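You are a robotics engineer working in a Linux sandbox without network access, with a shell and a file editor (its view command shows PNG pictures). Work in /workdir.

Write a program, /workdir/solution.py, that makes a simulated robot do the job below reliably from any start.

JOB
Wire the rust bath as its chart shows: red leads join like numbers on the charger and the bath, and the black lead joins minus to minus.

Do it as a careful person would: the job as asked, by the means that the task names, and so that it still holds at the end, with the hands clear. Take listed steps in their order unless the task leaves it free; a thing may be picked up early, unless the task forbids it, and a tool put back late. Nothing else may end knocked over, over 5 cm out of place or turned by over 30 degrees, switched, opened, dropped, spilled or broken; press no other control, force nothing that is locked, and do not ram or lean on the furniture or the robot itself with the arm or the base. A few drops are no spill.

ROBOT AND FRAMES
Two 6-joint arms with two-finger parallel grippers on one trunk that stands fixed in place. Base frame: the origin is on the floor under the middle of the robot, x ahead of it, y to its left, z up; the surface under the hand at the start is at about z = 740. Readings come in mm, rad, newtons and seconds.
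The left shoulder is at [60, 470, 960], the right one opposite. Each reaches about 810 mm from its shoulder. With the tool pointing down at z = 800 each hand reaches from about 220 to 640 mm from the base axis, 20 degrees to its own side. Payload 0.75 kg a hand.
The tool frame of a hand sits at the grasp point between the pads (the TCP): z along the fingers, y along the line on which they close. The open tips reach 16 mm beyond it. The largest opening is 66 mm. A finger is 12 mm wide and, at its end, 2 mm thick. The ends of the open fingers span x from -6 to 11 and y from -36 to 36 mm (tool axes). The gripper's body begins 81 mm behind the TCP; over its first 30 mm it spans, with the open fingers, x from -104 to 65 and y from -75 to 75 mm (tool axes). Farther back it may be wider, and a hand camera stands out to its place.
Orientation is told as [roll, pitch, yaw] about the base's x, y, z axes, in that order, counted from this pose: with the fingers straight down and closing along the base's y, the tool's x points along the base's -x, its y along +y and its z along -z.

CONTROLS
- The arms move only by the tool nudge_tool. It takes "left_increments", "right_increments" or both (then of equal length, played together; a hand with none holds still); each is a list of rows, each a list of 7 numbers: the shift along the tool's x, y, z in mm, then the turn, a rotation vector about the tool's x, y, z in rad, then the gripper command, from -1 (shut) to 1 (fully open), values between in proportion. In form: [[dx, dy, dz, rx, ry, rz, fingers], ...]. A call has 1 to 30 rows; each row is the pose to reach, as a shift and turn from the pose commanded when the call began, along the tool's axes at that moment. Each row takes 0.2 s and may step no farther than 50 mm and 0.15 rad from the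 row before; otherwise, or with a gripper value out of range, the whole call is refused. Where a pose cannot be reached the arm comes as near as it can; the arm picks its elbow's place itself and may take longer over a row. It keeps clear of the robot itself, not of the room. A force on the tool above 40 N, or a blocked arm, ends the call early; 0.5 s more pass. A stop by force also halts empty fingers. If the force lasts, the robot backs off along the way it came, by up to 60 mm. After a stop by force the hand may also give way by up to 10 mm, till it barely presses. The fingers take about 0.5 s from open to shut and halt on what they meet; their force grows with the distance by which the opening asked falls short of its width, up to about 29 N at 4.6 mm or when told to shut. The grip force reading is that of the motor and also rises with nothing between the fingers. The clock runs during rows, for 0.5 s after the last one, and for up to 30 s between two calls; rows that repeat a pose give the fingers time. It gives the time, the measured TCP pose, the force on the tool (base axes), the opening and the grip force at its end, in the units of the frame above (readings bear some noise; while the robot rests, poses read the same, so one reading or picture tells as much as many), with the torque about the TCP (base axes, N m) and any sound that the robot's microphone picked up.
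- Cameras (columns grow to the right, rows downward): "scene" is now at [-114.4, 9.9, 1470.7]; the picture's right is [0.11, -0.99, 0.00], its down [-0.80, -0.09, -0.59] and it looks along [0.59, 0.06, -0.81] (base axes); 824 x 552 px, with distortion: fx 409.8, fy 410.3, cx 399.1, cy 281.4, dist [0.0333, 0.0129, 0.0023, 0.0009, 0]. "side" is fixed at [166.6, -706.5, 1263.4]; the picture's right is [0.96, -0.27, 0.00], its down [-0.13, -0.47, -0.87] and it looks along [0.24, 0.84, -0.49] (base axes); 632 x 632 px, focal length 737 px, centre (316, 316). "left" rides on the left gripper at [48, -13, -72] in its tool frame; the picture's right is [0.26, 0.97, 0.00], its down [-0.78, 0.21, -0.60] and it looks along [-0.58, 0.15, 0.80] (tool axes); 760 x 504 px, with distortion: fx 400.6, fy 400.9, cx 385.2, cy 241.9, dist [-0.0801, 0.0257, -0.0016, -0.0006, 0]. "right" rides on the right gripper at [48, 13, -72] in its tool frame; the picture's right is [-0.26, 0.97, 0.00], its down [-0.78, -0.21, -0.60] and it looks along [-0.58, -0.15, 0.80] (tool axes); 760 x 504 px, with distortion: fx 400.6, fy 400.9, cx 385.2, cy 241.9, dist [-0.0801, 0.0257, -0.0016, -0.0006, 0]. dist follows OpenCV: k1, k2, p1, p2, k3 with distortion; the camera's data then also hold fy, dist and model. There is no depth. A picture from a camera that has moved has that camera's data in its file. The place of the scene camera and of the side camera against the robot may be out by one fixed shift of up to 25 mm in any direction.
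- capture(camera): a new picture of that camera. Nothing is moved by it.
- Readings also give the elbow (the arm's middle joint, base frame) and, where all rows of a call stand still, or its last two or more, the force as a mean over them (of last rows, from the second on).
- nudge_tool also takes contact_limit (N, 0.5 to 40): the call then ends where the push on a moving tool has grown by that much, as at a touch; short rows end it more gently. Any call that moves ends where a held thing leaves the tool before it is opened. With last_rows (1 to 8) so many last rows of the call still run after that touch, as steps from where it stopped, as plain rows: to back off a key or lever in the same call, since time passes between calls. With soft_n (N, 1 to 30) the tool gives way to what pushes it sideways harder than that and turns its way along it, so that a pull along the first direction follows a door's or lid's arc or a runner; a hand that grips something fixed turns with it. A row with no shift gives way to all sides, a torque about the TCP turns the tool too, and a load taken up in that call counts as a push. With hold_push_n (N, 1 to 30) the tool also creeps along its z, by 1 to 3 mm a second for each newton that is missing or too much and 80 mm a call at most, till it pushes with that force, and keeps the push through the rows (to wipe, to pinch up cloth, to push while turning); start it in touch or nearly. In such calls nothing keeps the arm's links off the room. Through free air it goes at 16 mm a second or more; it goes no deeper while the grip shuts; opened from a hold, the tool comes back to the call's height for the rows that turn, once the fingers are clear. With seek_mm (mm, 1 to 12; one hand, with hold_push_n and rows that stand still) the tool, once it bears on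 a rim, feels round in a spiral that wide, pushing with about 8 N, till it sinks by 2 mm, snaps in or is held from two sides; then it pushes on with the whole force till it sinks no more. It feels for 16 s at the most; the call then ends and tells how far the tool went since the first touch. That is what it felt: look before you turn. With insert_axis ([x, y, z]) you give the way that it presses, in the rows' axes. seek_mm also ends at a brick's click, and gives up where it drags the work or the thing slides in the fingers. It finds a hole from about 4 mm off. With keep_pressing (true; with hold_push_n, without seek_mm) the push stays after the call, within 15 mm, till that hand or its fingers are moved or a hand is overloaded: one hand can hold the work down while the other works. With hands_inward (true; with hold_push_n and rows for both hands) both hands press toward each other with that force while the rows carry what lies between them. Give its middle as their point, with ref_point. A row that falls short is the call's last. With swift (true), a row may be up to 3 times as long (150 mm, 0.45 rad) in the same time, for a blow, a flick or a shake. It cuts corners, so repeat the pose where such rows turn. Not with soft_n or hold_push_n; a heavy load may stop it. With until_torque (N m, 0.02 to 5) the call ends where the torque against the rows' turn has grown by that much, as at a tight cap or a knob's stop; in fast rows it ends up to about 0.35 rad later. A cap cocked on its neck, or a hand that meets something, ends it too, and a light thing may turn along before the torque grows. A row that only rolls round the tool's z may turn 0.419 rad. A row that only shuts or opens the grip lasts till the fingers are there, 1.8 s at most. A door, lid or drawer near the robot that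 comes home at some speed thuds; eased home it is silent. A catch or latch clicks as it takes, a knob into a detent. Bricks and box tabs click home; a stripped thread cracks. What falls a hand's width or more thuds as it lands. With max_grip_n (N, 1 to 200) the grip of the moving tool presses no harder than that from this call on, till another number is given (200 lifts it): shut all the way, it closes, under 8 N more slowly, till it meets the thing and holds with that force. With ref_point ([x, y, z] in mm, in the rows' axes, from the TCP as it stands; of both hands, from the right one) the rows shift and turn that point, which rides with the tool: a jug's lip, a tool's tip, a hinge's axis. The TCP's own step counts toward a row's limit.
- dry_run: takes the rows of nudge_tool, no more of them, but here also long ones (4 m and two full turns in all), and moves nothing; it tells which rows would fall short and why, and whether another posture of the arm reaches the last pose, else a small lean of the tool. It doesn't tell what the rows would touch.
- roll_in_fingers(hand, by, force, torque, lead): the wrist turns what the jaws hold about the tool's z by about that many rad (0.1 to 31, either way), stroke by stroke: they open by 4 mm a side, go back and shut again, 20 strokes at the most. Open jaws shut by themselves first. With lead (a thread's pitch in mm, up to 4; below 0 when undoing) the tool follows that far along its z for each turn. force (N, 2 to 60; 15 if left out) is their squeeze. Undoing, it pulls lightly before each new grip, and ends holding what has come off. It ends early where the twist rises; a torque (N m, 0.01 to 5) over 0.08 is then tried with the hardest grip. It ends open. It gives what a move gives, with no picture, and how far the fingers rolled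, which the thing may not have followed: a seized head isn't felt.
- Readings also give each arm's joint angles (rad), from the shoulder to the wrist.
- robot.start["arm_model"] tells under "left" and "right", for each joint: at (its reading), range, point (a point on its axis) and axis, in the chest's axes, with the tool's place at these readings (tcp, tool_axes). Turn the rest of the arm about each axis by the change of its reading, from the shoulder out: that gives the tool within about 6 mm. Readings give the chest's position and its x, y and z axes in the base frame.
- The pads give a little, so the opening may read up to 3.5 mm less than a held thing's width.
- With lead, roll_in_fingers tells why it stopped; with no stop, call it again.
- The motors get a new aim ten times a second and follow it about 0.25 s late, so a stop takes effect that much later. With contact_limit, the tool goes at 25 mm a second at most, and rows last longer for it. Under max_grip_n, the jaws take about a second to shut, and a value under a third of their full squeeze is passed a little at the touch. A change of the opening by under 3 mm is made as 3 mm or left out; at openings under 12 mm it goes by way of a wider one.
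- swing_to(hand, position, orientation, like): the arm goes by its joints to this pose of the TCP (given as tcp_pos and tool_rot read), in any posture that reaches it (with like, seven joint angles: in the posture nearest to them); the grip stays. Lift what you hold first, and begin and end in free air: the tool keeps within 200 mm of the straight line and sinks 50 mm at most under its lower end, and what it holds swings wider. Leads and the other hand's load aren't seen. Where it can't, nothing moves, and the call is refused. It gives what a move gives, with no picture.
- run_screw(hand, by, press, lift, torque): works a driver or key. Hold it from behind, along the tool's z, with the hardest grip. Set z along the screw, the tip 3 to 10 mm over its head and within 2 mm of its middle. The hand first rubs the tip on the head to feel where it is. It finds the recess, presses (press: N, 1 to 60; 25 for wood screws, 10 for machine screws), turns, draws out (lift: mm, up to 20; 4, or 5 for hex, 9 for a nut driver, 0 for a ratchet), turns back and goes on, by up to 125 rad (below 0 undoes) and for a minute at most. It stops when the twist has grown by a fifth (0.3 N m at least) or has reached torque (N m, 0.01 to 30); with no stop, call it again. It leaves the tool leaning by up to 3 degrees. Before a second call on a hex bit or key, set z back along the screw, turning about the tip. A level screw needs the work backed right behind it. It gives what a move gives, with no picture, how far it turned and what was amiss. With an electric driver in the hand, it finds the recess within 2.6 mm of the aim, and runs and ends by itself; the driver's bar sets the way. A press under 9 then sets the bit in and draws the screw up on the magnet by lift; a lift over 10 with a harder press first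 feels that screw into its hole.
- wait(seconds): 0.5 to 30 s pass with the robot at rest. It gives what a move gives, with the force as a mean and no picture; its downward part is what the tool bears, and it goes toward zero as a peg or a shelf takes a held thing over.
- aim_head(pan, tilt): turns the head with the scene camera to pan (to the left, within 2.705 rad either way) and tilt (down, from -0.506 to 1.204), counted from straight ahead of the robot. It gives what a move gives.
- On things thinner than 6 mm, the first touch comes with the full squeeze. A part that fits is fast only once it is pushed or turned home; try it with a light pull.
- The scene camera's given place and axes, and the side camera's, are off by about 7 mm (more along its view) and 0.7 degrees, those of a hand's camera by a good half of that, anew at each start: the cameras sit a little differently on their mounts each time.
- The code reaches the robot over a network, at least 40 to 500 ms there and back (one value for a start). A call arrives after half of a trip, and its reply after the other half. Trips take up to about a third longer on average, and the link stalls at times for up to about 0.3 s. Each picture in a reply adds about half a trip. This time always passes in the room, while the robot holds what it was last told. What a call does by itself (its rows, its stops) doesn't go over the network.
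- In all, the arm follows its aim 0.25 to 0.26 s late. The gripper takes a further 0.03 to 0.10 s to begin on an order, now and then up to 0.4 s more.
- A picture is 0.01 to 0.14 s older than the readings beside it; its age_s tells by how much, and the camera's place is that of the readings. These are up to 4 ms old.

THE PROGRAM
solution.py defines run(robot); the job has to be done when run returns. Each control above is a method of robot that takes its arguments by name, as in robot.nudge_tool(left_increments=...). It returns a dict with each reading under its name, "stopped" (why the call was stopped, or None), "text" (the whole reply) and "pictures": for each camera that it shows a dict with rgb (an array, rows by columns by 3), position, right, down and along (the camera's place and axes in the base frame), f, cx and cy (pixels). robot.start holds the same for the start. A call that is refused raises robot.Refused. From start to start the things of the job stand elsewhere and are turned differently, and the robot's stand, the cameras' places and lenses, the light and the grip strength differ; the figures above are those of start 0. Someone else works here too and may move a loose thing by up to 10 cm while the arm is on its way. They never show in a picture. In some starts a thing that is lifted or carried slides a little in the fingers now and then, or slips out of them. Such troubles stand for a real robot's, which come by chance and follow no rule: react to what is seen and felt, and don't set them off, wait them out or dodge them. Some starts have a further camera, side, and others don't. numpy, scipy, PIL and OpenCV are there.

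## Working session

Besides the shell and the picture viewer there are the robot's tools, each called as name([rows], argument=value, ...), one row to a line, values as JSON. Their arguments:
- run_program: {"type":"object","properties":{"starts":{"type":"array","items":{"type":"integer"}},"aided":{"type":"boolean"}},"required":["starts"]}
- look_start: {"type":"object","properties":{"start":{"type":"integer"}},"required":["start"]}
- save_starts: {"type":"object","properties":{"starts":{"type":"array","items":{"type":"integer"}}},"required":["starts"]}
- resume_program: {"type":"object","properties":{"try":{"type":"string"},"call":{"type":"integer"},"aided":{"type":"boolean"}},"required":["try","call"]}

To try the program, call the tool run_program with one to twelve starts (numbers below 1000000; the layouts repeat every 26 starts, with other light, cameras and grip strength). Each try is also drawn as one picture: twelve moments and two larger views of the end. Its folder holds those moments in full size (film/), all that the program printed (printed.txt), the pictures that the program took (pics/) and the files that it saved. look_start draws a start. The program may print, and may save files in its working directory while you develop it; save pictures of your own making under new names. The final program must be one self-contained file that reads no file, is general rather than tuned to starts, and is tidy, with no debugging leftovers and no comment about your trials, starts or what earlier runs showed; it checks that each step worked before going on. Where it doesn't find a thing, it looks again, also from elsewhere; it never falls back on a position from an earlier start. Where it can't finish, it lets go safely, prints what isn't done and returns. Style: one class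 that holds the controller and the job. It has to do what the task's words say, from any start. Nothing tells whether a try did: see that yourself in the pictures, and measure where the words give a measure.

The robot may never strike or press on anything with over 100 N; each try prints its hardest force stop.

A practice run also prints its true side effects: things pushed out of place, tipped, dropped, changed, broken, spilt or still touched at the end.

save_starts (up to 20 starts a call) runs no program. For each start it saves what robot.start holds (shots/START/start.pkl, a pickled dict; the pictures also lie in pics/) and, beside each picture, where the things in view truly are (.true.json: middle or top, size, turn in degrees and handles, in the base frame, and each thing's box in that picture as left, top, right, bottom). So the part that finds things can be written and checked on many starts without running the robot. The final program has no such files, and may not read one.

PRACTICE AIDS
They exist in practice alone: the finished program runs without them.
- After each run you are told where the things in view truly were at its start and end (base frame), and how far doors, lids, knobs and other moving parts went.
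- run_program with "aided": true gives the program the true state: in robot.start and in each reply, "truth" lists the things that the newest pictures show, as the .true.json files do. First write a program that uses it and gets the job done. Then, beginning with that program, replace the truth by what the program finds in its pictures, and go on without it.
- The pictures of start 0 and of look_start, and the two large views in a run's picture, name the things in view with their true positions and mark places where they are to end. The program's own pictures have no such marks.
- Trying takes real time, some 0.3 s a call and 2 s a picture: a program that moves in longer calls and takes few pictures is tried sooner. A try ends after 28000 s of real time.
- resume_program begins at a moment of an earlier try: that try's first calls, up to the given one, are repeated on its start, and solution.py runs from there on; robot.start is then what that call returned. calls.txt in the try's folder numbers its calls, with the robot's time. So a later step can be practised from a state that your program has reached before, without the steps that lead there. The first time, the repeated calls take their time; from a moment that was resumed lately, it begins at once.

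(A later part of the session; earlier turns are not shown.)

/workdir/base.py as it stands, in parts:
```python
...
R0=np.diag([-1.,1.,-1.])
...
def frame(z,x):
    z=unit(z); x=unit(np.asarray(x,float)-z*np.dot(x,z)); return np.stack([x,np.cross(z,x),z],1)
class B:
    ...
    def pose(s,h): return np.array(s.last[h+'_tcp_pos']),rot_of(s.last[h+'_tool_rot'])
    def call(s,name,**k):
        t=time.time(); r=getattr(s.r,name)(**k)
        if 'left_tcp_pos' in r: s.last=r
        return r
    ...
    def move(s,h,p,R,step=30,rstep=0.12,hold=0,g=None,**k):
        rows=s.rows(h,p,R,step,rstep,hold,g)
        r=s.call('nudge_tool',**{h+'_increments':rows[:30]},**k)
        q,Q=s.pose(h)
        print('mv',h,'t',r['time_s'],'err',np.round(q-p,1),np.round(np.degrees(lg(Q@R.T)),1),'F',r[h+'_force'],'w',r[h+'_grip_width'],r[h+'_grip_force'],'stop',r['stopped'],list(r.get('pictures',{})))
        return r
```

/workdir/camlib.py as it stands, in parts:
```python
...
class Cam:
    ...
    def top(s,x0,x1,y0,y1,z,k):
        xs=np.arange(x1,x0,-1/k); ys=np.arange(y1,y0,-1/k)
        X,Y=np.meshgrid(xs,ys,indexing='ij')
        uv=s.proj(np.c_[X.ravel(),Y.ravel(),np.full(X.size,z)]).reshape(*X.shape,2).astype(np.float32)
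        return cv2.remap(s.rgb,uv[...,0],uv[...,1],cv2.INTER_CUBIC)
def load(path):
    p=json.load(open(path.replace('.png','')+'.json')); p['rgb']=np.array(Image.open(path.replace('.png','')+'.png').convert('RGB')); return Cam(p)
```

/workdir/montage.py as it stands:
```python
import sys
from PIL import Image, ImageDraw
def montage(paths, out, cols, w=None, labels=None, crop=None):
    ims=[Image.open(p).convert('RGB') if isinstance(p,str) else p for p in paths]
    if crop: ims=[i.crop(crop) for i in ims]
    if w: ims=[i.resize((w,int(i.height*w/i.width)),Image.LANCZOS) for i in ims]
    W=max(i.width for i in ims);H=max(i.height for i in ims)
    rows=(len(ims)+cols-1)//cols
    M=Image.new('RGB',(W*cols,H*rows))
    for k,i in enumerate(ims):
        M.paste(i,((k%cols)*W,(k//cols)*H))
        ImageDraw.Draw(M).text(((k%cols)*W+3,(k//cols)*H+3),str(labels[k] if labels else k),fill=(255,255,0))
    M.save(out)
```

View /workdir/v/a.png

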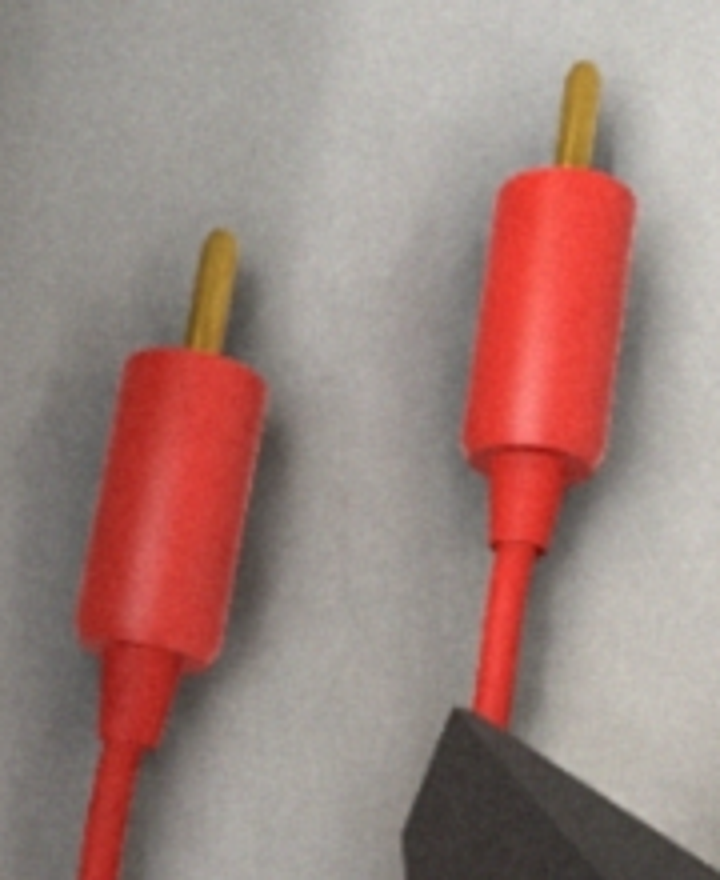

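```bash
cd /workdir; cat >> base.py <<'E'
    def shot(s,c):
        r=s.r.capture(camera=c)
        if 'truth' in r: s.truth=r['truth']
        return r
    def near(s,p,d=60):
        for t in s.truth:
            if 'plug' in t['name'] and np.linalg.norm(np.array(t['centre'])-p)<d: print('   truth',t)
E
cat > e2.py <<'E'
def run(robot):
    b=B(robot)
    a=np.radians(52)
    Rg=frame([0,np.cos(a),-np.sin(a)],[0,1,0])
    up=np.array([0,0,1.])
    tgt=np.array([356,292,747.3])+np.array([0,-6,9.])
    b.move('left',tgt+up*60,Rg,g=-0.1,hold=3)
    b.shot('left')
    b.move('left',tgt+up*20,Rg,hold=3)
    b.shot('left')
    r=b.move('left',tgt-up*15,Rg,step=3,contact_limit=5); print(r['text'][:900])
    b.shot('left')
    p,R=b.pose('left')
    r=b.move('left',p,R,g=-1,hold=5)
    b.shot('left'); b.near(p,30)
    r=b.move('left',p+up*60,R,step=15,hold=2)
    b.shot('left'); b.near(p+up*60,40); b.shot('side')
    ph=np.radians(-20)
    d=np.array([np.cos(ph),np.sin(ph),0])
    Ri=frame(d*np.sin(a)-up*np.cos(a),-up)
    r=b.move('left',[420,220,900],Ri,hold=2)
    b.shot('left'); b.near(b.pose('left')[0],40); b.shot('side')
    r=b.move('left',[500,170,885],Ri,hold=2)
    b.shot('left'); b.near(b.pose('left')[0],40); b.shot('side'); b.shot('scene'); b.shot('right')
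E
cat base.py e2.py > solution.py
cat > showrun.py <<'E'
import sys,glob
from montage import *
d=sorted(glob.glob('runs/*'))[-1] if sys.argv[1]=='.' else glob.glob('runs/'+sys.argv[1]+'*')[0]
pat=sys.argv[2]; cols=int(sys.argv[3]); w=int(sys.argv[4])
f=[p for p in sorted(glob.glob(d+'/pics/*.png')) if not p.split('/')[-1].startswith('000') and any(x in p.split('/')[-1] for x in pat.split(','))]
if len(sys.argv)>5: f=eval('f['+sys.argv[5]+']')
montage(f,'v/a.png',cols,w=w,labels=[p.split('/')[-1] for p in f]); print(d,len(f))
E
```

```text
(no output)
```

run_program(starts=[0], aided=true)

```text
start 0: the program ran to its end; ended at 21 s after 19 calls; force stops 0; side effects: rb lead2 a is still touched; picture: runs/004_start0/film.png
truly, at the start (base frame, mm): red lead middle [229.0, 30.0, 743.0]; red banana plug middle [233.0, 299.0, 747.0], turned 178.0 degrees; red banana plug middle [225.0, -239.0, 747.0], turned 177.0 degrees; red lead middle [272.0, 58.0, 743.0]; red banana plug middle [269.0, 327.0, 747.0], turned 179.0 degrees; red banana plug middle [276.0, -211.0, 747.0], turned 179.0 degrees; red lead middle [352.0, 27.0, 743.0]; red banana plug middle [352.0, 296.0, 747.0], turned -180.0 degrees; red banana plug middle [352.0, -242.0, 747.0], turned 180.0 degrees; red lead middle [417.0, 65.0, 743.0]; red banana plug middle [427.0, 333.0, 747.0], turned 176.0 degrees; red banana plug middle [406.0, -204.0, 747.0], turned 176.0 degrees; black lead middle [319.0, 6.0, 743.0]; black banana plug middle [316.0, 275.0, 747.0], turned 179.0 degrees; black banana plug middle [322.0, -263.0, 747.0], turned 179.0 degrees; grey rust bath middle [516.0, -92.0, 793.0], turned -90.0 degrees
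truly, at the end (base frame, mm): red lead middle [229.0, 30.0, 743.0]; red banana plug middle [233.0, 299.0, 747.0], turned 178.0 degrees; red banana plug middle [225.0, -239.0, 747.0], turned 177.0 degrees; red lead middle [272.0, 58.0, 743.0]; red banana plug middle [269.0, 327.0, 747.0], turned 179.0 degrees; red banana plug middle [276.0, -211.0, 747.0], turned 179.0 degrees; red lead middle [437.0, 13.0, 816.0]; red banana plug middle [505.0, 173.0, 885.0], turned -19.0 degrees; red banana plug middle [355.0, -208.0, 748.0], turned 168.0 degrees; red lead middle [417.0, 65.0, 743.0]; red banana plug middle [427.0, 333.0, 747.0], turned 178.0 degrees; red banana plug middle [406.0, -204.0, 747.0], turned 178.0 degrees; black lead middle [319.0, 6.0, 743.0]; black banana plug middle [316.0, 275.0, 747.0], turned 179.0 degrees; black banana plug middle [322.0, -263.0, 747.0], turned 179.0 degrees; blue charger middle [521.0, 168.0, 780.0], turned -85.0 degrees
mv left t 4.0 err [ 1.5 -5.5  4.9] [-1.1 -0.6  0.2] F [-0.1, -1.6, 1.8] w 30.1 0.1 stop None []
mv left t 5.9 err [-0.8  1.4  0.3] [ 0.4  0.1 -0.2] F [-0.1, 0.2, 2.1] w 30.1 0.1 stop None []
mv left t 8.7 err [-2.5  3.6 14. ] [0.8 0.5 0.1] F [-2.7, -0.2, 3.7] w 29.7 0.0 stop stopped in row 9 (left hand): the force on the tool changed by as much as was asked; the commanded pose now lies on the row's line, as far along as the tool got []
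time_s: 8.7
left_tcp_pos: [353.5, 289.6, 755.3]
left_tool_rot: [-0.011, 0.677, -1.576]
left_force: [-2.7, -0.2, 3.7]
left_wrist_torque: [-0.06, -0.1, -0.03]
left_grip_width: 29.7
left_grip_force: 0.0
left_joint angles: [0.803, 0.712, 0.0, 1.772, -0.475, 1.227, -0.476]
left_elbow: [226.8, 297.0, 1148.1]
right_tcp_pos: [332.3, -123.4, 1045.2]
right_tool_rot: [-0.007, 0.007, 0.002]
right_force: [0.8, 0.5, -0.2]
right_wrist_torque: [-0.08, 0.03, -0.01]
right_grip_width: 66.1
right_grip_force: 0.1
right_joint angles: [0.904, 0.291, 0.0, 1.23, 0.002, 1.63, 0.902]
right_elbow: [148.0, -357.0, 1230.0]
left joints allow a turn about the tool's z of: [2.443, -3.491]
chest position: [-0.1, -0.2, 960.1]
chest axes: [[1.0, 0.0, 0.0001], [0.0, 1.0, 0.0001], [-0.0001, -0.0001, 1.0]]
head pan, tilt: [0.106, 0.935]
stopped in row 9 (left hand): the force on the tool changed by as much as was asked; the c
mv left t 10.9 err [0.1 0.2 0.1] [-0.1  0.1 -0.1] F [0.0, 0.6, 1.4] w 13.6 28.9 stop None []
   truth {'name': 'red banana plug', 'centre': [352.0, 296.0, 747.0], 'size': [15.0, 15.0, 54.0], 'yaw': -143.0, 'tilt': 90, 'foot_top_z': [740.0, 755.0]}
mv left t 13.0 err [-0.1  0.7 -7.5] [ 0.2  0.7 -0. ] F [3.0, -2.2, -2.5] w 13.6 29.3 stop None []
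   truth {'name': 'red banana plug', 'centre': [352.0, 296.0, 800.0], 'size': [15.0, 15.0, 54.0], 'yaw': 166.0, 'tilt': 90, 'foot_top_z': [792.0, 807.0]}
mv left t 17.8 err [-0.3  0.   6.2] [-0.5 -0.1 -0.1] F [2.1, -1.0, 0.1] w 13.6 29.1 stop None []
   truth {'name': 'red banana plug', 'centre': [428.0, 221.0, 902.0], 'size': [15.0, 15.0, 54.0], 'yaw': -19.0, 'tilt': 2, 'foot_top_z': [874.0, 929.0]}
mv left t 20.1 err [-3.7  2.   4.5] [-0.  -0.5 -0.1] F [-3.6, 1.9, 0.4] w 13.6 29.5 stop None []
   truth {'name': 'red banana plug', 'centre': [505.0, 173.0, 885.0], 'size': [15.0, 15.0, 54.0], 'yaw': -19.0, 'tilt': 2, 'foot_top_z': [858.0, 912.0]}
```

```bash
cd /workdir; python3 showrun.py . png 3 660
```

```text
runs/004_start0 12
```

View /workdir/v/a.png

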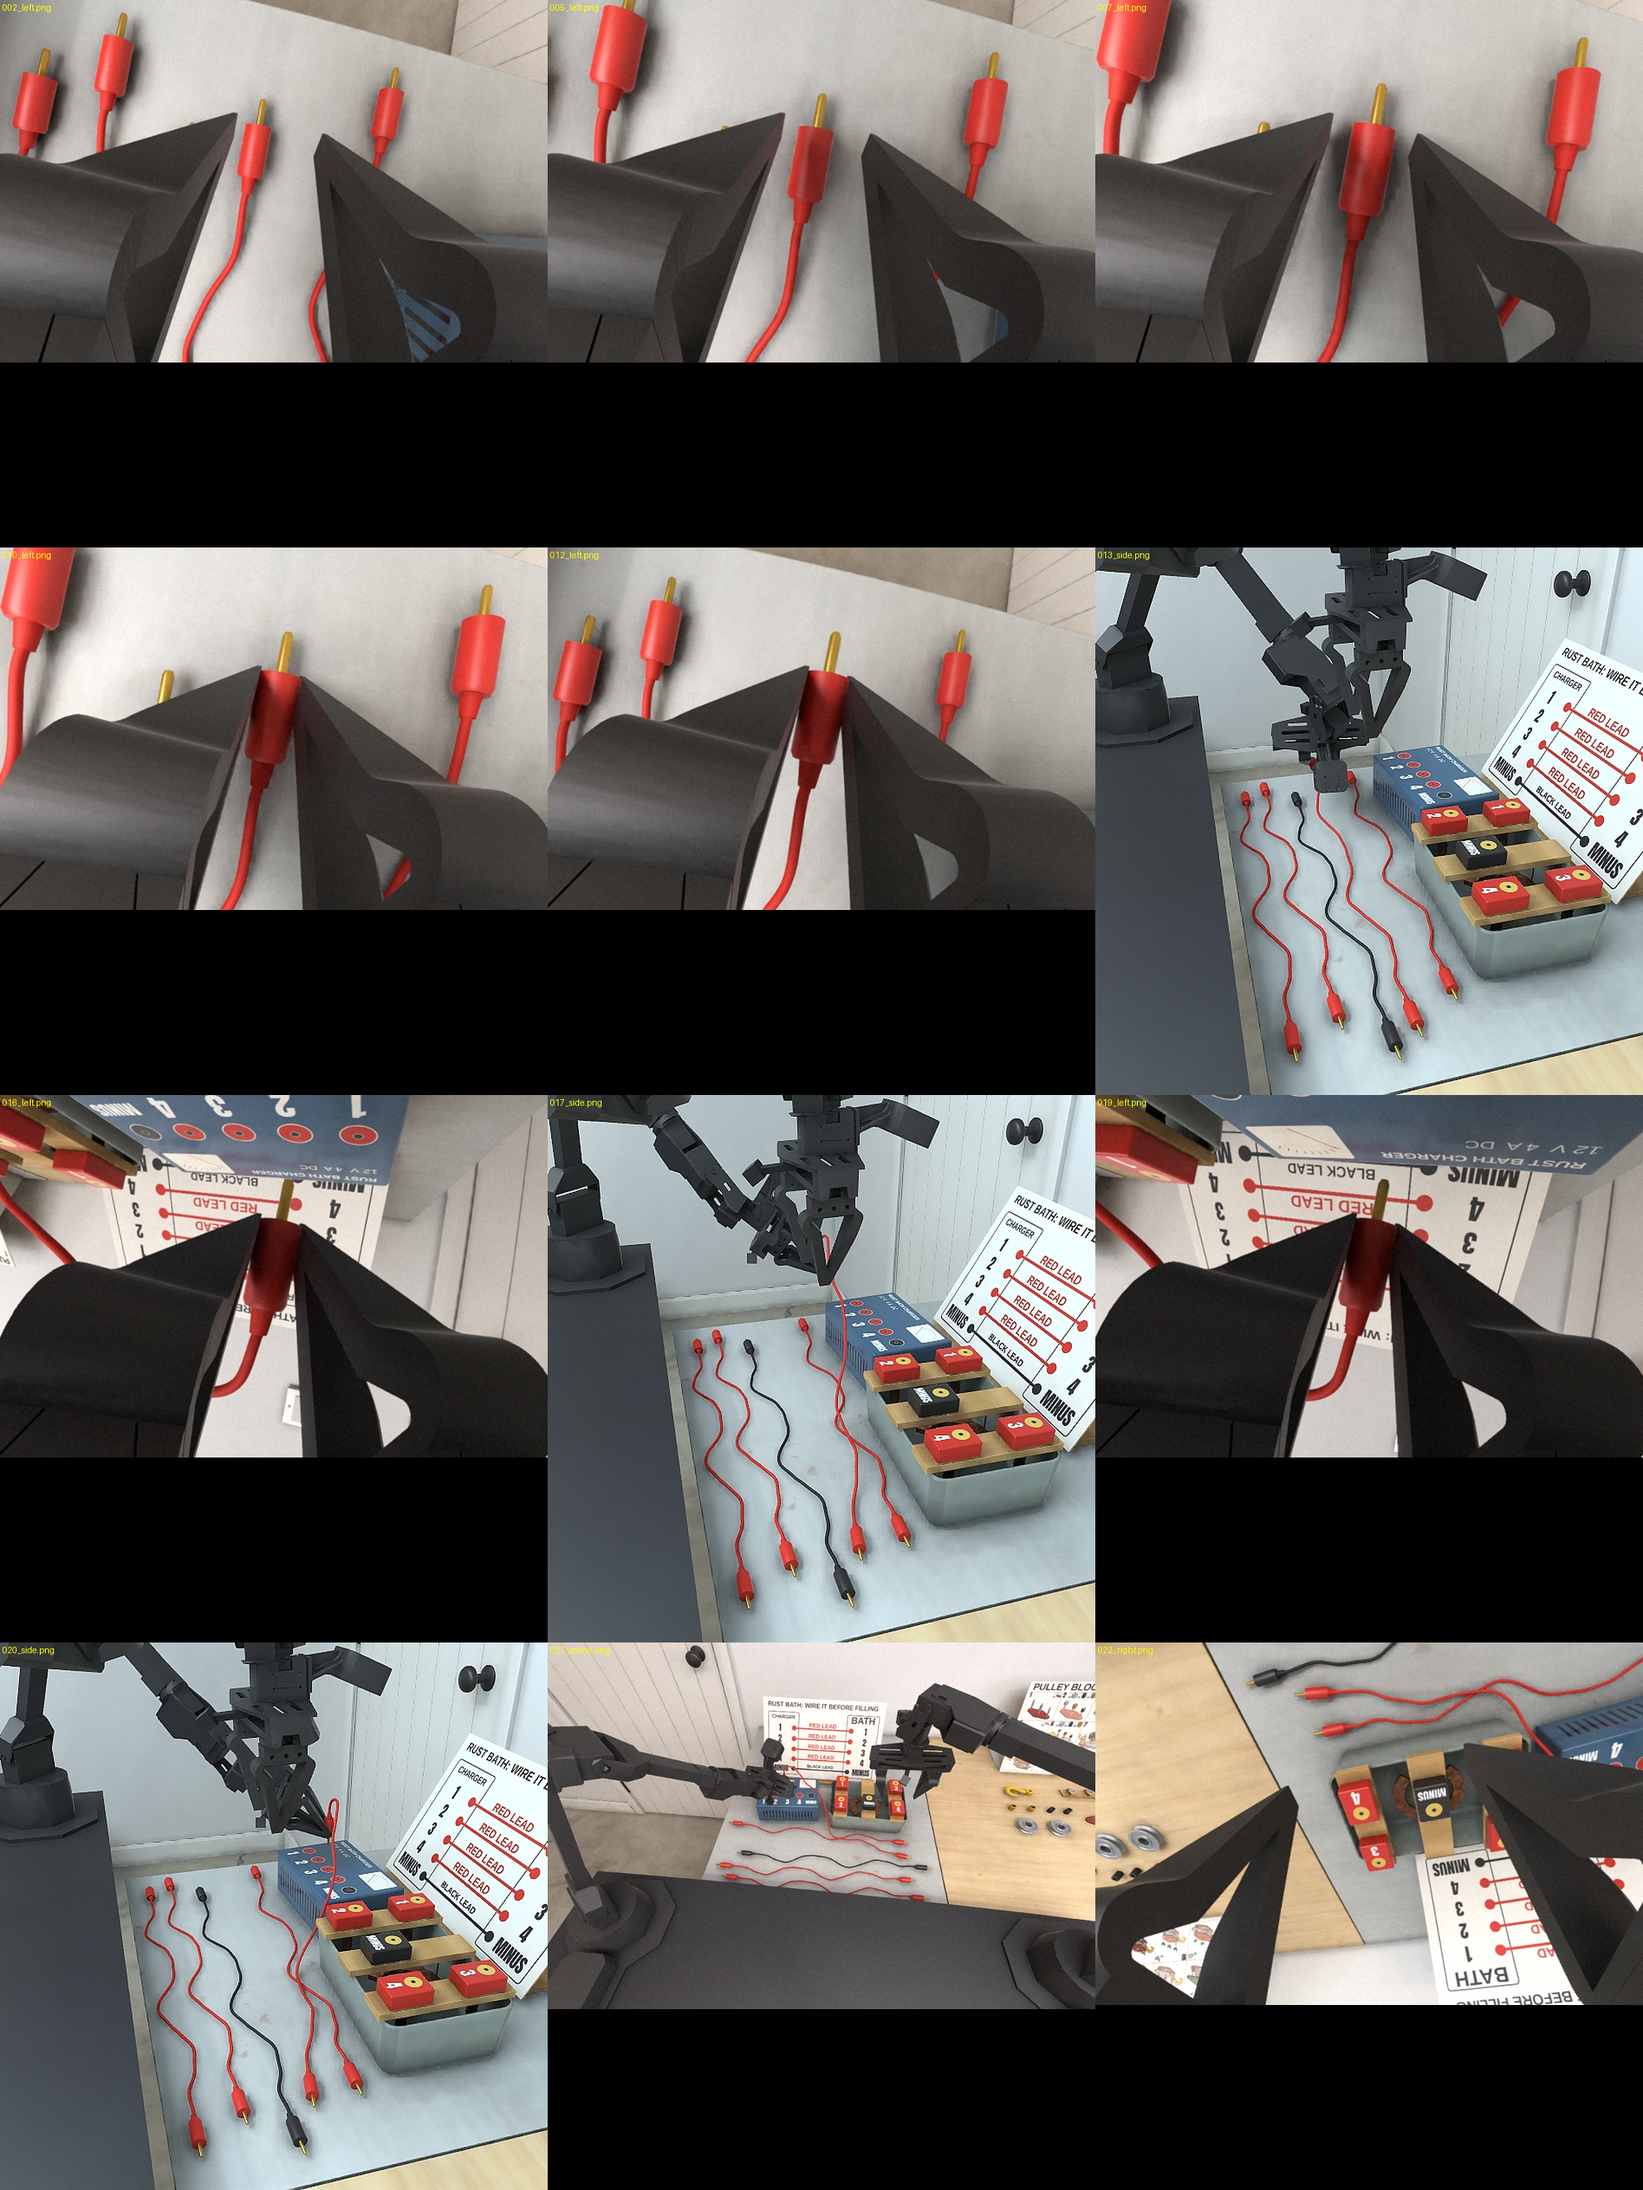

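```bash
cd /workdir; cat > e3.py <<'E'
def run(robot):
    b=B(robot)
    a=np.radians(35)
    up=np.array([0,0,1.])
    Rd=frame([-np.sin(a),0,-np.cos(a)],[-1,0,0])
    b.move('right',[330,-330,1050],R0,hold=2)
    for p in [[480,150,930],[490,190,890],[470,110,890],[500,170,860]]:
        b.move('left',p,Rd,hold=3); b.shot('left')
    b.move('left',[400,300,1000],R0,hold=3)
    b.shot('scene')
    for p in [[480,-92,1000],[470,-50,930],[470,-140,930],[440,-92,950],[500,-170,880],[460,-92,880],[500,-10,880],[420,-10,880],[420,-170,880]]:
        b.move('right',p,Rd,hold=3); b.shot('right')
E
cat base.py e3.py > solution.py
```

```text
(no output)
```

run_program(starts=[0])

```text
start 0: the program ran to its end; ended at 23 s after 29 calls; force stops 0; side effects: none; picture: runs/005_start0/film.png
truly, at the start (base frame, mm): red lead middle [229.0, 30.0, 743.0]; red banana plug middle [233.0, 299.0, 747.0], turned 178.0 degrees; red banana plug middle [225.0, -239.0, 747.0], turned 177.0 degrees; red lead middle [272.0, 58.0, 743.0]; red banana plug middle [269.0, 327.0, 747.0], turned 179.0 degrees; red banana plug middle [276.0, -211.0, 747.0], turned 179.0 degrees; red lead middle [352.0, 27.0, 743.0]; red banana plug middle [352.0, 296.0, 747.0], turned -180.0 degrees; red banana plug middle [352.0, -242.0, 747.0], turned 180.0 degrees; red lead middle [417.0, 65.0, 743.0]; red banana plug middle [427.0, 333.0, 747.0], turned 176.0 degrees; red banana plug middle [406.0, -204.0, 747.0], turned 176.0 degrees; black lead middle [319.0, 6.0, 743.0]; black banana plug middle [316.0, 275.0, 747.0], turned 179.0 degrees; black banana plug middle [322.0, -263.0, 747.0], turned 179.0 degrees; grey rust bath middle [516.0, -92.0, 793.0], turned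 -90.0 degrees
truly, at the end (base frame, mm): red lead middle [229.0, 30.0, 743.0]; red banana plug middle [233.0, 299.0, 747.0], turned 178.0 degrees; red banana plug middle [225.0, -239.0, 747.0], turned 177.0 degrees; red lead middle [272.0, 58.0, 743.0]; red banana plug middle [269.0, 327.0, 747.0], turned 179.0 degrees; red banana plug middle [276.0, -211.0, 747.0], turned 179.0 degrees; red lead middle [352.0, 27.0, 743.0]; red banana plug middle [352.0, 296.0, 747.0], turned -180.0 degrees; red banana plug middle [352.0, -242.0, 747.0], turned 180.0 degrees; red lead middle [417.0, 65.0, 743.0]; red banana plug middle [427.0, 333.0, 747.0], turned 176.0 degrees; red banana plug middle [406.0, -204.0, 747.0], turned 176.0 degrees; black lead middle [319.0, 6.0, 743.0]; black banana plug middle [316.0, 275.0, 747.0], turned 179.0 degrees; black banana plug middle [322.0, -263.0, 747.0], turned 179.0 degrees; grey rust bath middle [516.0, -92.0, 793.0], turned -90.0 degrees
mv right t 2.4 err [ 0.5  1.1 -2.6] [ 0.   0.8 -0.1] F [3.9, 2.6, 2.5] w 66.1 0.2 stop None []
mv left t 4.7 err [-39.7  -9.1  30.7] [-0.2 -6.7  0. ] F [-5.3, 3.6, -1.4] w 66.1 0.0 stop None []
mv left t 5.9 err [-38.9 -38.1  53.3] [-0.3 -4.9 -0.1] F [1.5, -0.7, 0.7] w 66.1 0.0 stop None []
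mv left t 7.0 err [-18.1  40.3  48.5] [-0.6 -4.9 -0.1] F [-3.2, 1.8, 0.6] w 66.1 0.1 stop None []
mv left t 8.0 err [-43.7 -16.   68.6] [-0.5 -4.3  0.3] F [-4.2, 1.9, 0.2] w 66.1 0.2 stop None []
mv left t 10.8 err [ 0.2  0.1 -5.5] [ 0.1  1.3 -0.1] F [4.2, -2.1, 0.8] w 66.1 0.1 stop None []
mv right t 13.2 err [-44.9 -71.2  20. ] [  0.4 -10.9  -0.4] F [-7.3, -4.4, -1.9] w 66.1 0.1 stop None []
mv right t 14.3 err [ -34.4 -109.7   87.2] [  0.3 -10.9  -0.3] F [-6.8, -3.7, -2.4] w 66.1 0.1 stop None []
mv right t 15.3 err [-33.6 -16.3  77.8] [ 0.6 -9.7 -0.3] F [-3.0, -1.0, 0.0] w 66.1 0.1 stop None []
mv right t 16.4 err [ -2.4 -62.   51.4] [ 0.6 -9.1 -0.2] F [-5.8, -4.3, -2.1] w 66.1 0.0 stop None []
mv right t 17.6 err [-50.6  11.5  87.7] [ 0.3 -6.4 -0.2] F [-4.8, -3.6, -0.8] w 66.1 0.1 stop None []
mv right t 18.9 err [ -8.4 -63.8  81.7] [ 0.6 -6.7 -0.4] F [-0.7, -1.3, 1.5] w 66.1 0.1 stop None []
mv right t 20.0 err [ -48.3 -143.6   76.9] [ 0.7 -6.5 -0.3] F [1.6, 0.1, 0.1] w 66.1 0.1 stop None []
mv right t 21.1 err [  28.1 -136.8   74.2] [ 0.7 -6.4 -0.4] F [-1.4, -1.7, -0.5] w 66.1 0.0 stop None []
mv right t 23.2 err [ -4.7   2.  -17.2] [-1.   2.1  0.2] F [7.5, 5.2, -1.4] w 66.1 0.0 stop None []
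```

```bash
cd /workdir; python3 showrun.py . left,right 4 420
```

```text
runs/005_start0 13
```

View /workdir/v/a.png

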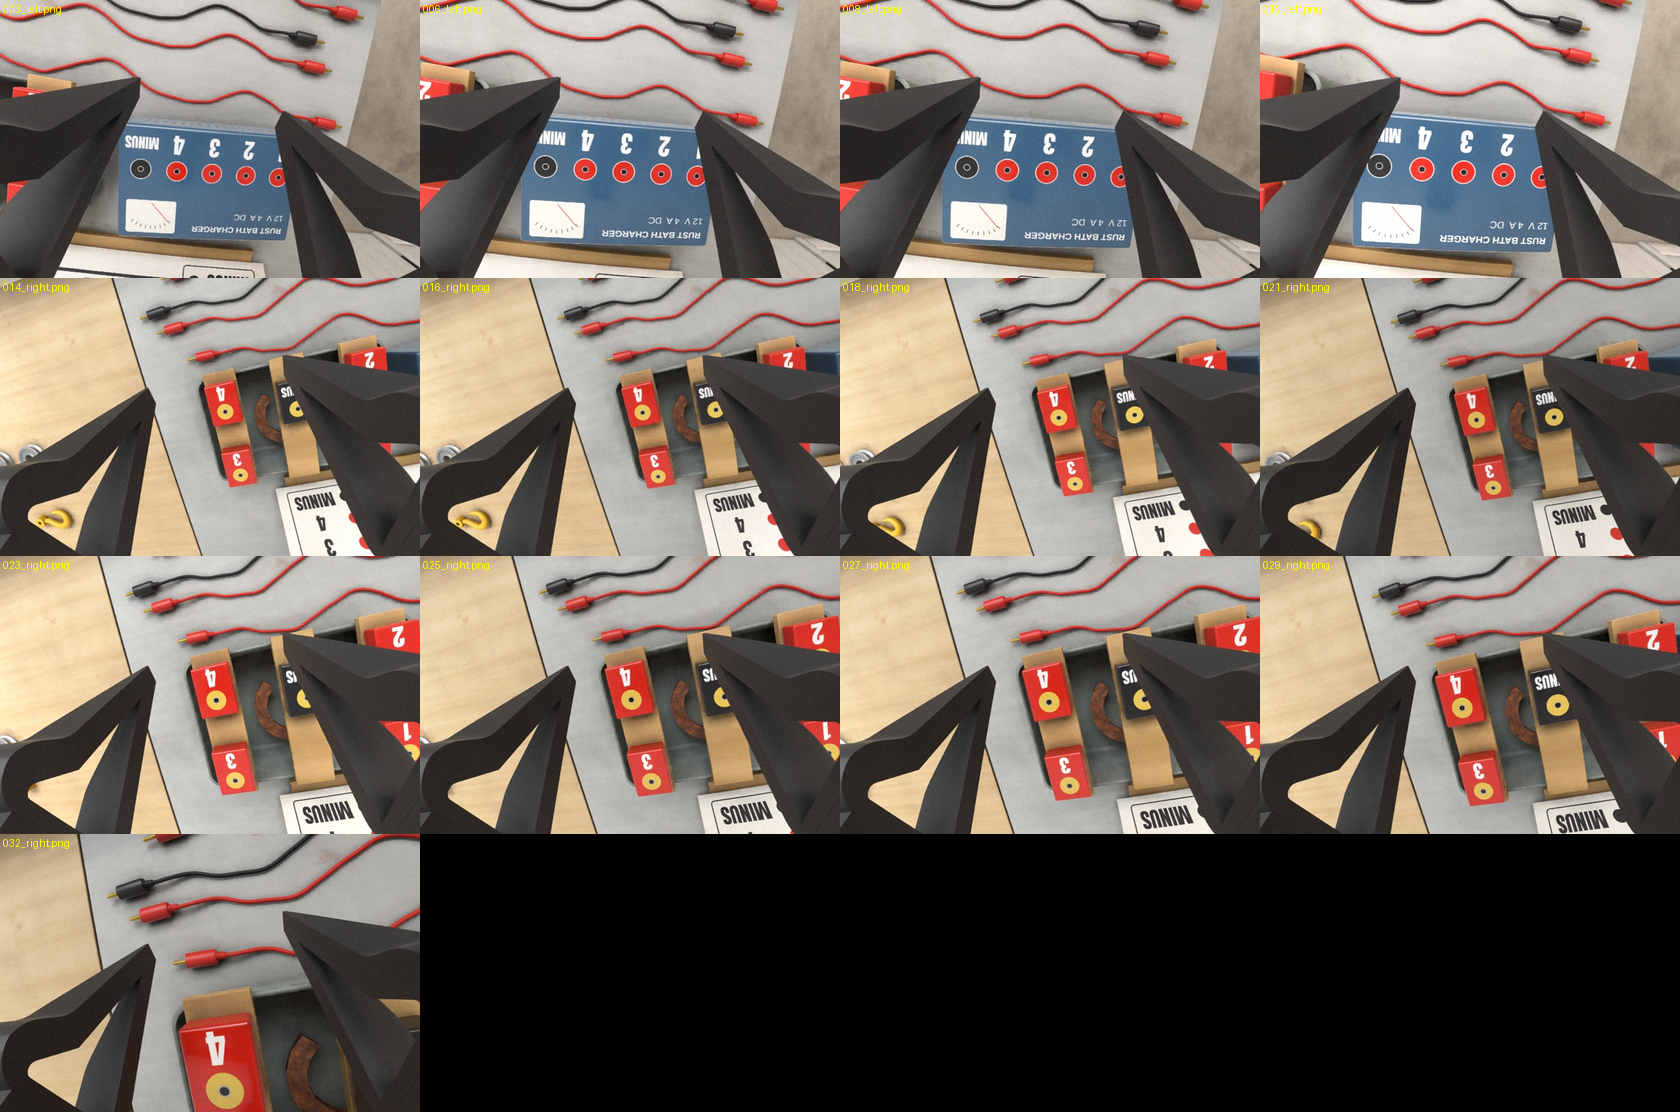

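```bash
cd /workdir; python3 -c "
from camlib import *
c=load('runs/005_start0/pics/010_left')
a=c.top(440,610,50,290,820,4)
c=load('runs/005_start0/pics/029_right')
b=c.top(430,600,-230,10,846,4)
Image.fromarray(np.hstack([a,b])).save('v/a.png')
"
```

```text
(no output)
```

View /workdir/v/a.png

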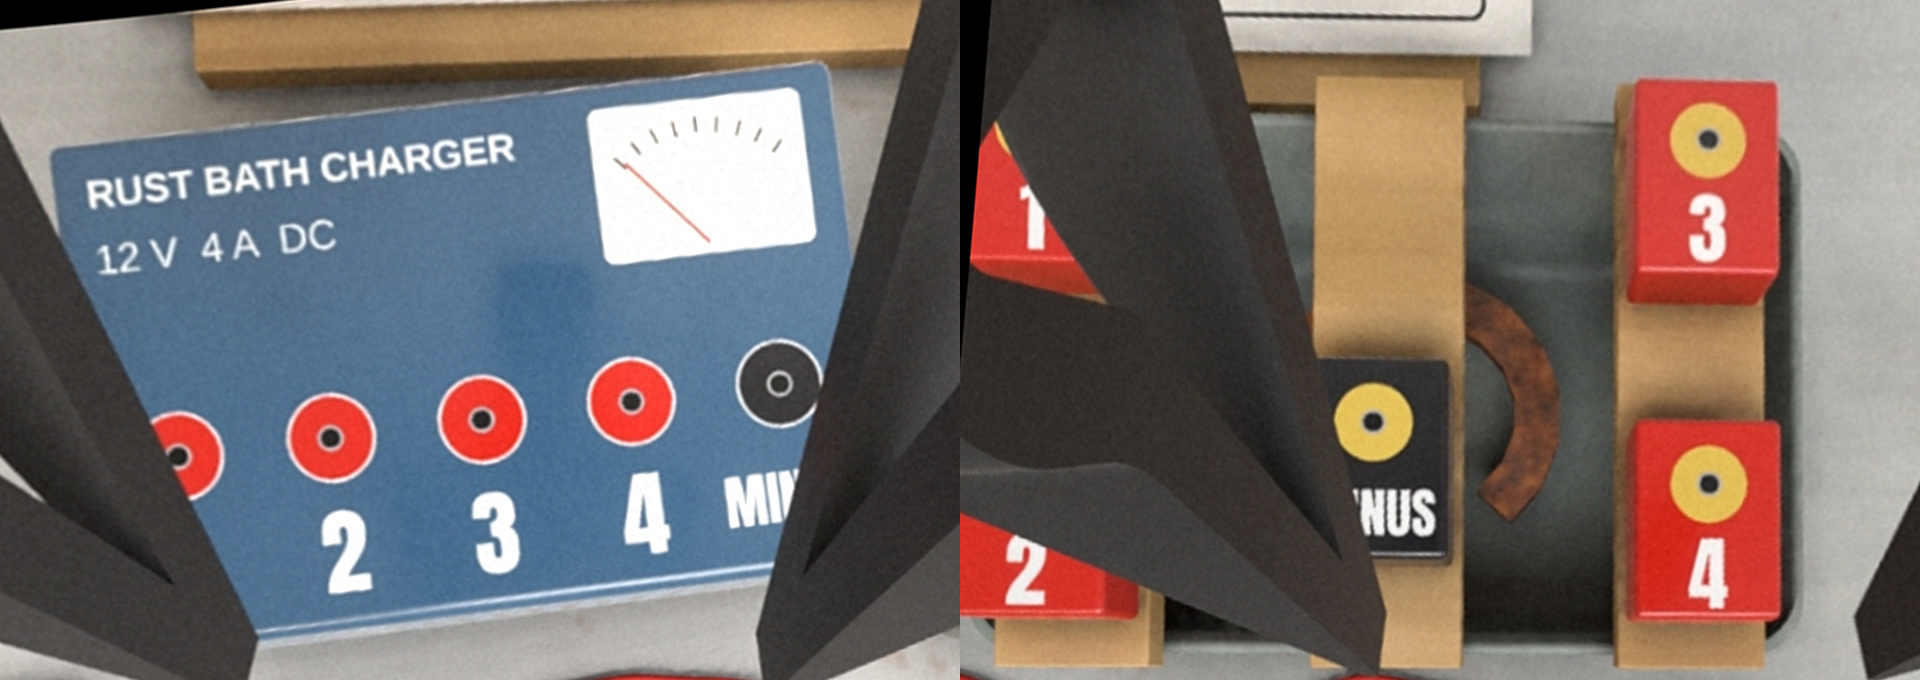

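```bash
cd /workdir; cat >> base.py <<'E'
    def plug(s,h):
        s.shot(h); p=s.pose(h)[0]
        t=min([t for t in s.truth if 'plug' in t['name']],key=lambda t:np.linalg.norm(np.array(t['centre'])-p))
        print('   plug',t['centre'],'tilt',t['tilt'],'yaw',t['yaw'],'tcp',p)
        return np.array(t['centre'])
    def rep(s,h,r):
        print('  ',r['time_s'],r[h+'_tcp_pos'],r[h+'_tool_rot'],'F',r[h+'_force'],'w',r[h+'_grip_width'],'stop:',r['stopped'])
        for l in r['text'].split('\n'):
            if not l.startswith(('left','right','time','chest','head')): print('     |',l)
E
cat > e4.py <<'E'
def run(robot):
    b=B(robot); b.g['left']=-1.
    up=np.array([0,0,1.])
    S=np.array([505.1,166.6,820])
    for h in [15,6,6]:
        c=b.plug('left'); p,R=b.pose('left')
        b.move('left',p+S+up*(27+h)-c,R,hold=3)
    c=b.plug('left'); p,R=b.pose('left')
    ax=list(map(float,R.T@-up))
    r=b.call('nudge_tool',left_increments=[[0,0,0,0,0,0,-1]]*10,hold_push_n=10,seek_mm=4,insert_axis=ax); b.rep('left',r); print([k for k in r])
    b.plug('left')
    r=b.call('nudge_tool',left_increments=[[0,0,0,0,0,0,-1]]*15,hold_push_n=25,insert_axis=ax); b.rep('left',r)
    b.plug('left')
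    r=b.call('nudge_tool',left_increments=[[0,0,0,0,0,0,-0.2]]*5); b.rep('left',r)
    b.plug('left'); b.shot('side')
E
cat base.py e4.py > solution.py
```

```text
(no output)
```

resume_program(try="runs/004_start0", call=19, aided=true)

```text
start 0: the program ran to its end; ended at 38 s after 14 calls; force stops 1, the hardest at 41 N; side effects: none; picture: runs/006_start0/film.png
truly, at the start (base frame, mm): red lead middle [229.0, 30.0, 743.0]; red banana plug middle [233.0, 299.0, 747.0], turned 178.0 degrees; red banana plug middle [225.0, -239.0, 747.0], turned 177.0 degrees; red lead middle [272.0, 58.0, 743.0]; red banana plug middle [269.0, 327.0, 747.0], turned 179.0 degrees; red banana plug middle [276.0, -211.0, 747.0], turned 179.0 degrees; red lead middle [352.0, 27.0, 743.0]; red banana plug middle [352.0, 296.0, 747.0], turned -180.0 degrees; red banana plug middle [352.0, -242.0, 747.0], turned 180.0 degrees; red lead middle [417.0, 65.0, 743.0]; red banana plug middle [427.0, 333.0, 747.0], turned 176.0 degrees; red banana plug middle [406.0, -204.0, 747.0], turned 176.0 degrees; black lead middle [319.0, 6.0, 743.0]; black banana plug middle [316.0, 275.0, 747.0], turned 179.0 degrees; black banana plug middle [322.0, -263.0, 747.0], turned 179.0 degrees; grey rust bath middle [516.0, -92.0, 793.0], turned -90.0 degrees
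truly, at the end (base frame, mm): red lead middle [229.0, 30.0, 743.0]; red banana plug middle [233.0, 299.0, 747.0], turned 178.0 degrees; red banana plug middle [225.0, -239.0, 747.0], turned 177.0 degrees; red lead middle [272.0, 58.0, 743.0]; red banana plug middle [269.0, 327.0, 747.0], turned 179.0 degrees; red banana plug middle [276.0, -211.0, 747.0], turned 179.0 degrees; red lead middle [444.0, 10.0, 791.0]; red banana plug middle [504.0, 167.0, 836.0], turned -20.0 degrees; red banana plug middle [359.0, -210.0, 748.0], turned 170.0 degrees; red lead middle [417.0, 65.0, 743.0]; red banana plug middle [427.0, 333.0, 747.0], turned 178.0 degrees; red banana plug middle [406.0, -204.0, 747.0], turned 178.0 degrees; black lead middle [319.0, 6.0, 743.0]; black banana plug middle [316.0, 275.0, 747.0], turned 179.0 degrees; black banana plug middle [322.0, -263.0, 747.0], turned 179.0 degrees; blue charger middle [521.0, 168.0, 780.0], turned -85.0 degrees
   plug [506.0, 173.0, 885.0] tilt 2 yaw -19.0 tcp [496.5 171.6 889.6]
mv left t 22.5 err [ 1.1  2.  -0.3] [-0.1  0.3  0.1] F [-2.2, 2.5, 1.1] w 13.6 29.1 stop None []
   plug [506.0, 169.0, 862.0] tilt 2 yaw -18.0 tcp [496.7 167.2 866.3]
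mv left t 24.1 err [0.6 0.3 0.5] [-0.  -0.1  0.2] F [-1.6, 1.7, 1.5] w 13.6 29.1 stop None []
   plug [506.0, 167.0, 853.0] tilt 2 yaw -18.0 tcp [496.4 165.1 857.8]
mv left t 25.8 err [1.1 0.  0.2] [0. 0. 0.] F [-2.3, 2.2, 1.0] w 13.6 29.5 stop None []
   plug [506.0, 167.0, 854.0] tilt 2 yaw -18.0 tcp [496.6 164.7 858. ]
   31.6 [494.3, 164.1, 839.5] [-0.023, -0.967, -0.328] F [-4.3, 2.3, 2.5] w 13.6 stop: stopped in row 10 (left hand): it sank and bears again, or is held from two sides; the commanded pose is now the measured one
     | the left tool went since the first touch: [-3.1, 1.6, -11.6]
     | stopped in row 10 (left hand): it sank and bears again, or is held from two sides; the commanded pose is now the measured one
['stopped', 'text', 'time_s', 'left_tcp_pos', 'left_tool_rot', 'left_force', 'left_mean force', 'left_wrist_torque', 'left_grip_width', 'left_grip_force', 'left_joint angles', 'left_elbow', 'right_tcp_pos', 'right_tool_rot', 'right_force', 'right_mean force', 'right_wrist_torque', 'right_grip_width', 'right_grip_force', 'right_joint angles', 'right_elbow', "left joints allow a turn about the tool's z of", 'the left tool went since the first touch', 'chest position', 'chest axes', 'head pan, tilt', 'stopped in row 10 (left hand)', 'truth', 'pictures']
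   plug [504.0, 166.0, 836.0] tilt 2 yaw -18.0 tcp [494.3 164.1 839.5]
   34.4 [497.7, 163.3, 837.2] [-0.053, -1.004, -0.297] F [-6.4, 2.2, 5.3] w 13.6 stop: stopped in row 8 (left hand): the force on the tool passed its limit at 41 N (the readings are from after the stop); the commanded pose is now the measured one
     | stops so far: 1, the hardest at 41 N
     | stopped in row 8 (left hand): the force on the tool passed its limit at 41 N (the readings are from after the stop); the commanded pose is now the measured one
   plug [505.0, 166.0, 836.0] tilt 3 yaw -20.0 tcp [497.7 163.3 837.2]
   37.3 [497.5, 163.3, 837.5] [-0.054, -1.005, -0.295] F [-0.4, -0.4, 0.6] w 26.6 stop: None
     | stops so far: 1, the hardest at 41 N
   plug [504.0, 167.0, 836.0] tilt 1 yaw -20.0 tcp [497.5 163.3 837.5]
```

```bash
cd /workdir; python3 showrun.py . left 3 560 -6:
```

```text
runs/006_start0 6
```

View /workdir/v/a.png

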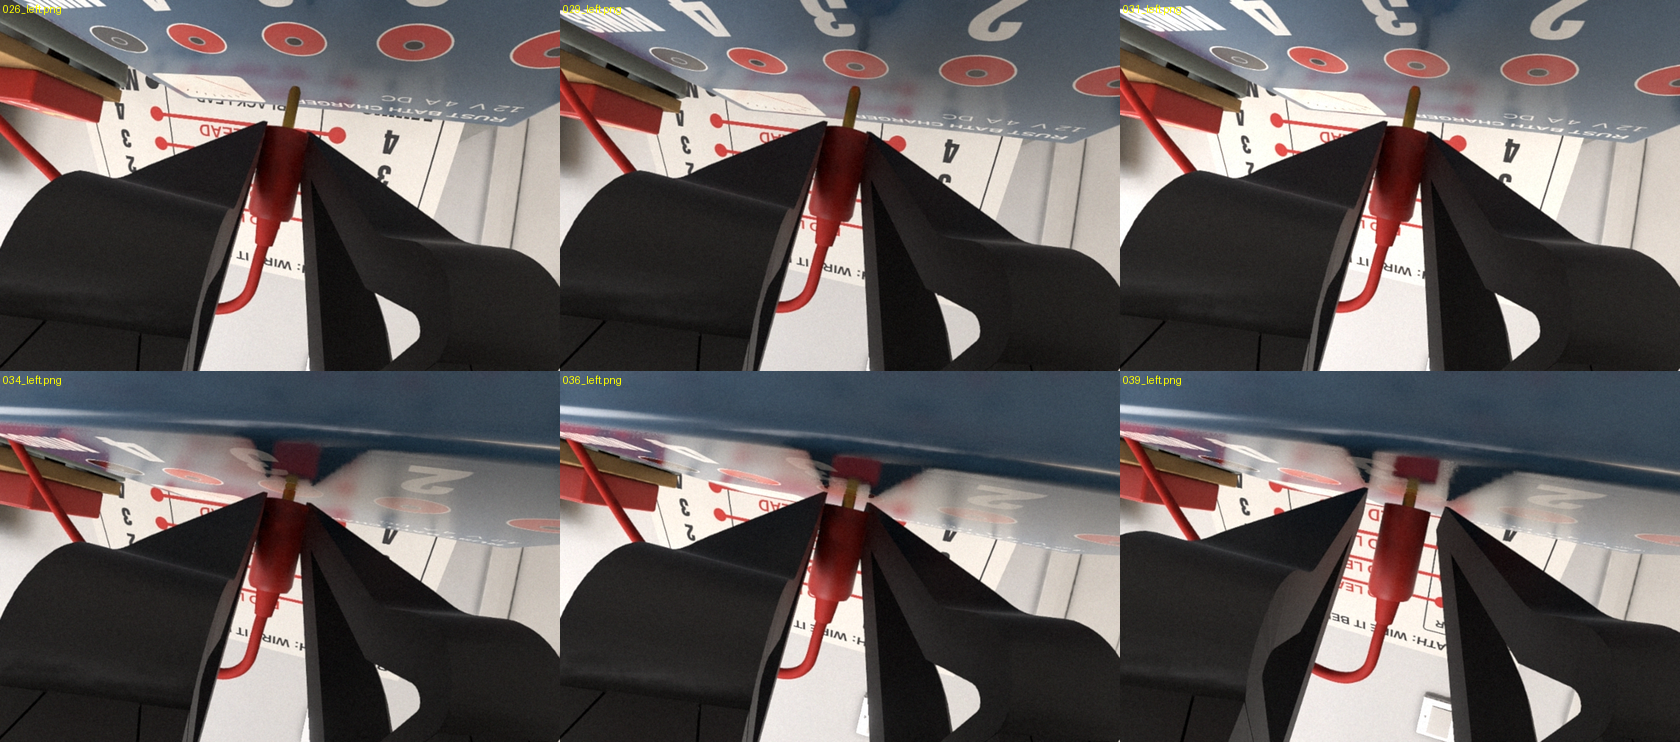

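```bash
cd /workdir; cat > e5.py <<'E'
def run(robot):
    b=B(robot); b.g['left']=-1.
    up=np.array([0,0,1.])
    def step(d):
        p,R=b.pose('left')
        r=b.call('nudge_tool',left_increments=[[*map(float,R.T@(up*d)),0,0,0,-1]]*3)
        ex=[l for l in r['text'].split('\n') if not l.startswith(('left','right','time','chest','head','stops so'))]
        print(d,r['left_tcp_pos'],r['left_force'],r['left_grip_width'],ex)
    for i in range(14): step(2.5)
    b.plug('left')
    for i in range(18): step(-2.5)
    b.plug('left')
E
cat base.py e5.py > solution.py; cat runs/006_start0/calls.txt | tail -12
```

```text
22 22.6 s capture
23 24.1 s nudge_tool
24 24.3 s capture
25 25.8 s nudge_tool
26 25.9 s capture
27 31.6 s nudge_tool
28 31.7 s capture
29 34.4 s nudge_tool
30 34.5 s capture
31 37.3 s nudge_tool
32 37.4 s capture
33 37.6 s capture
```

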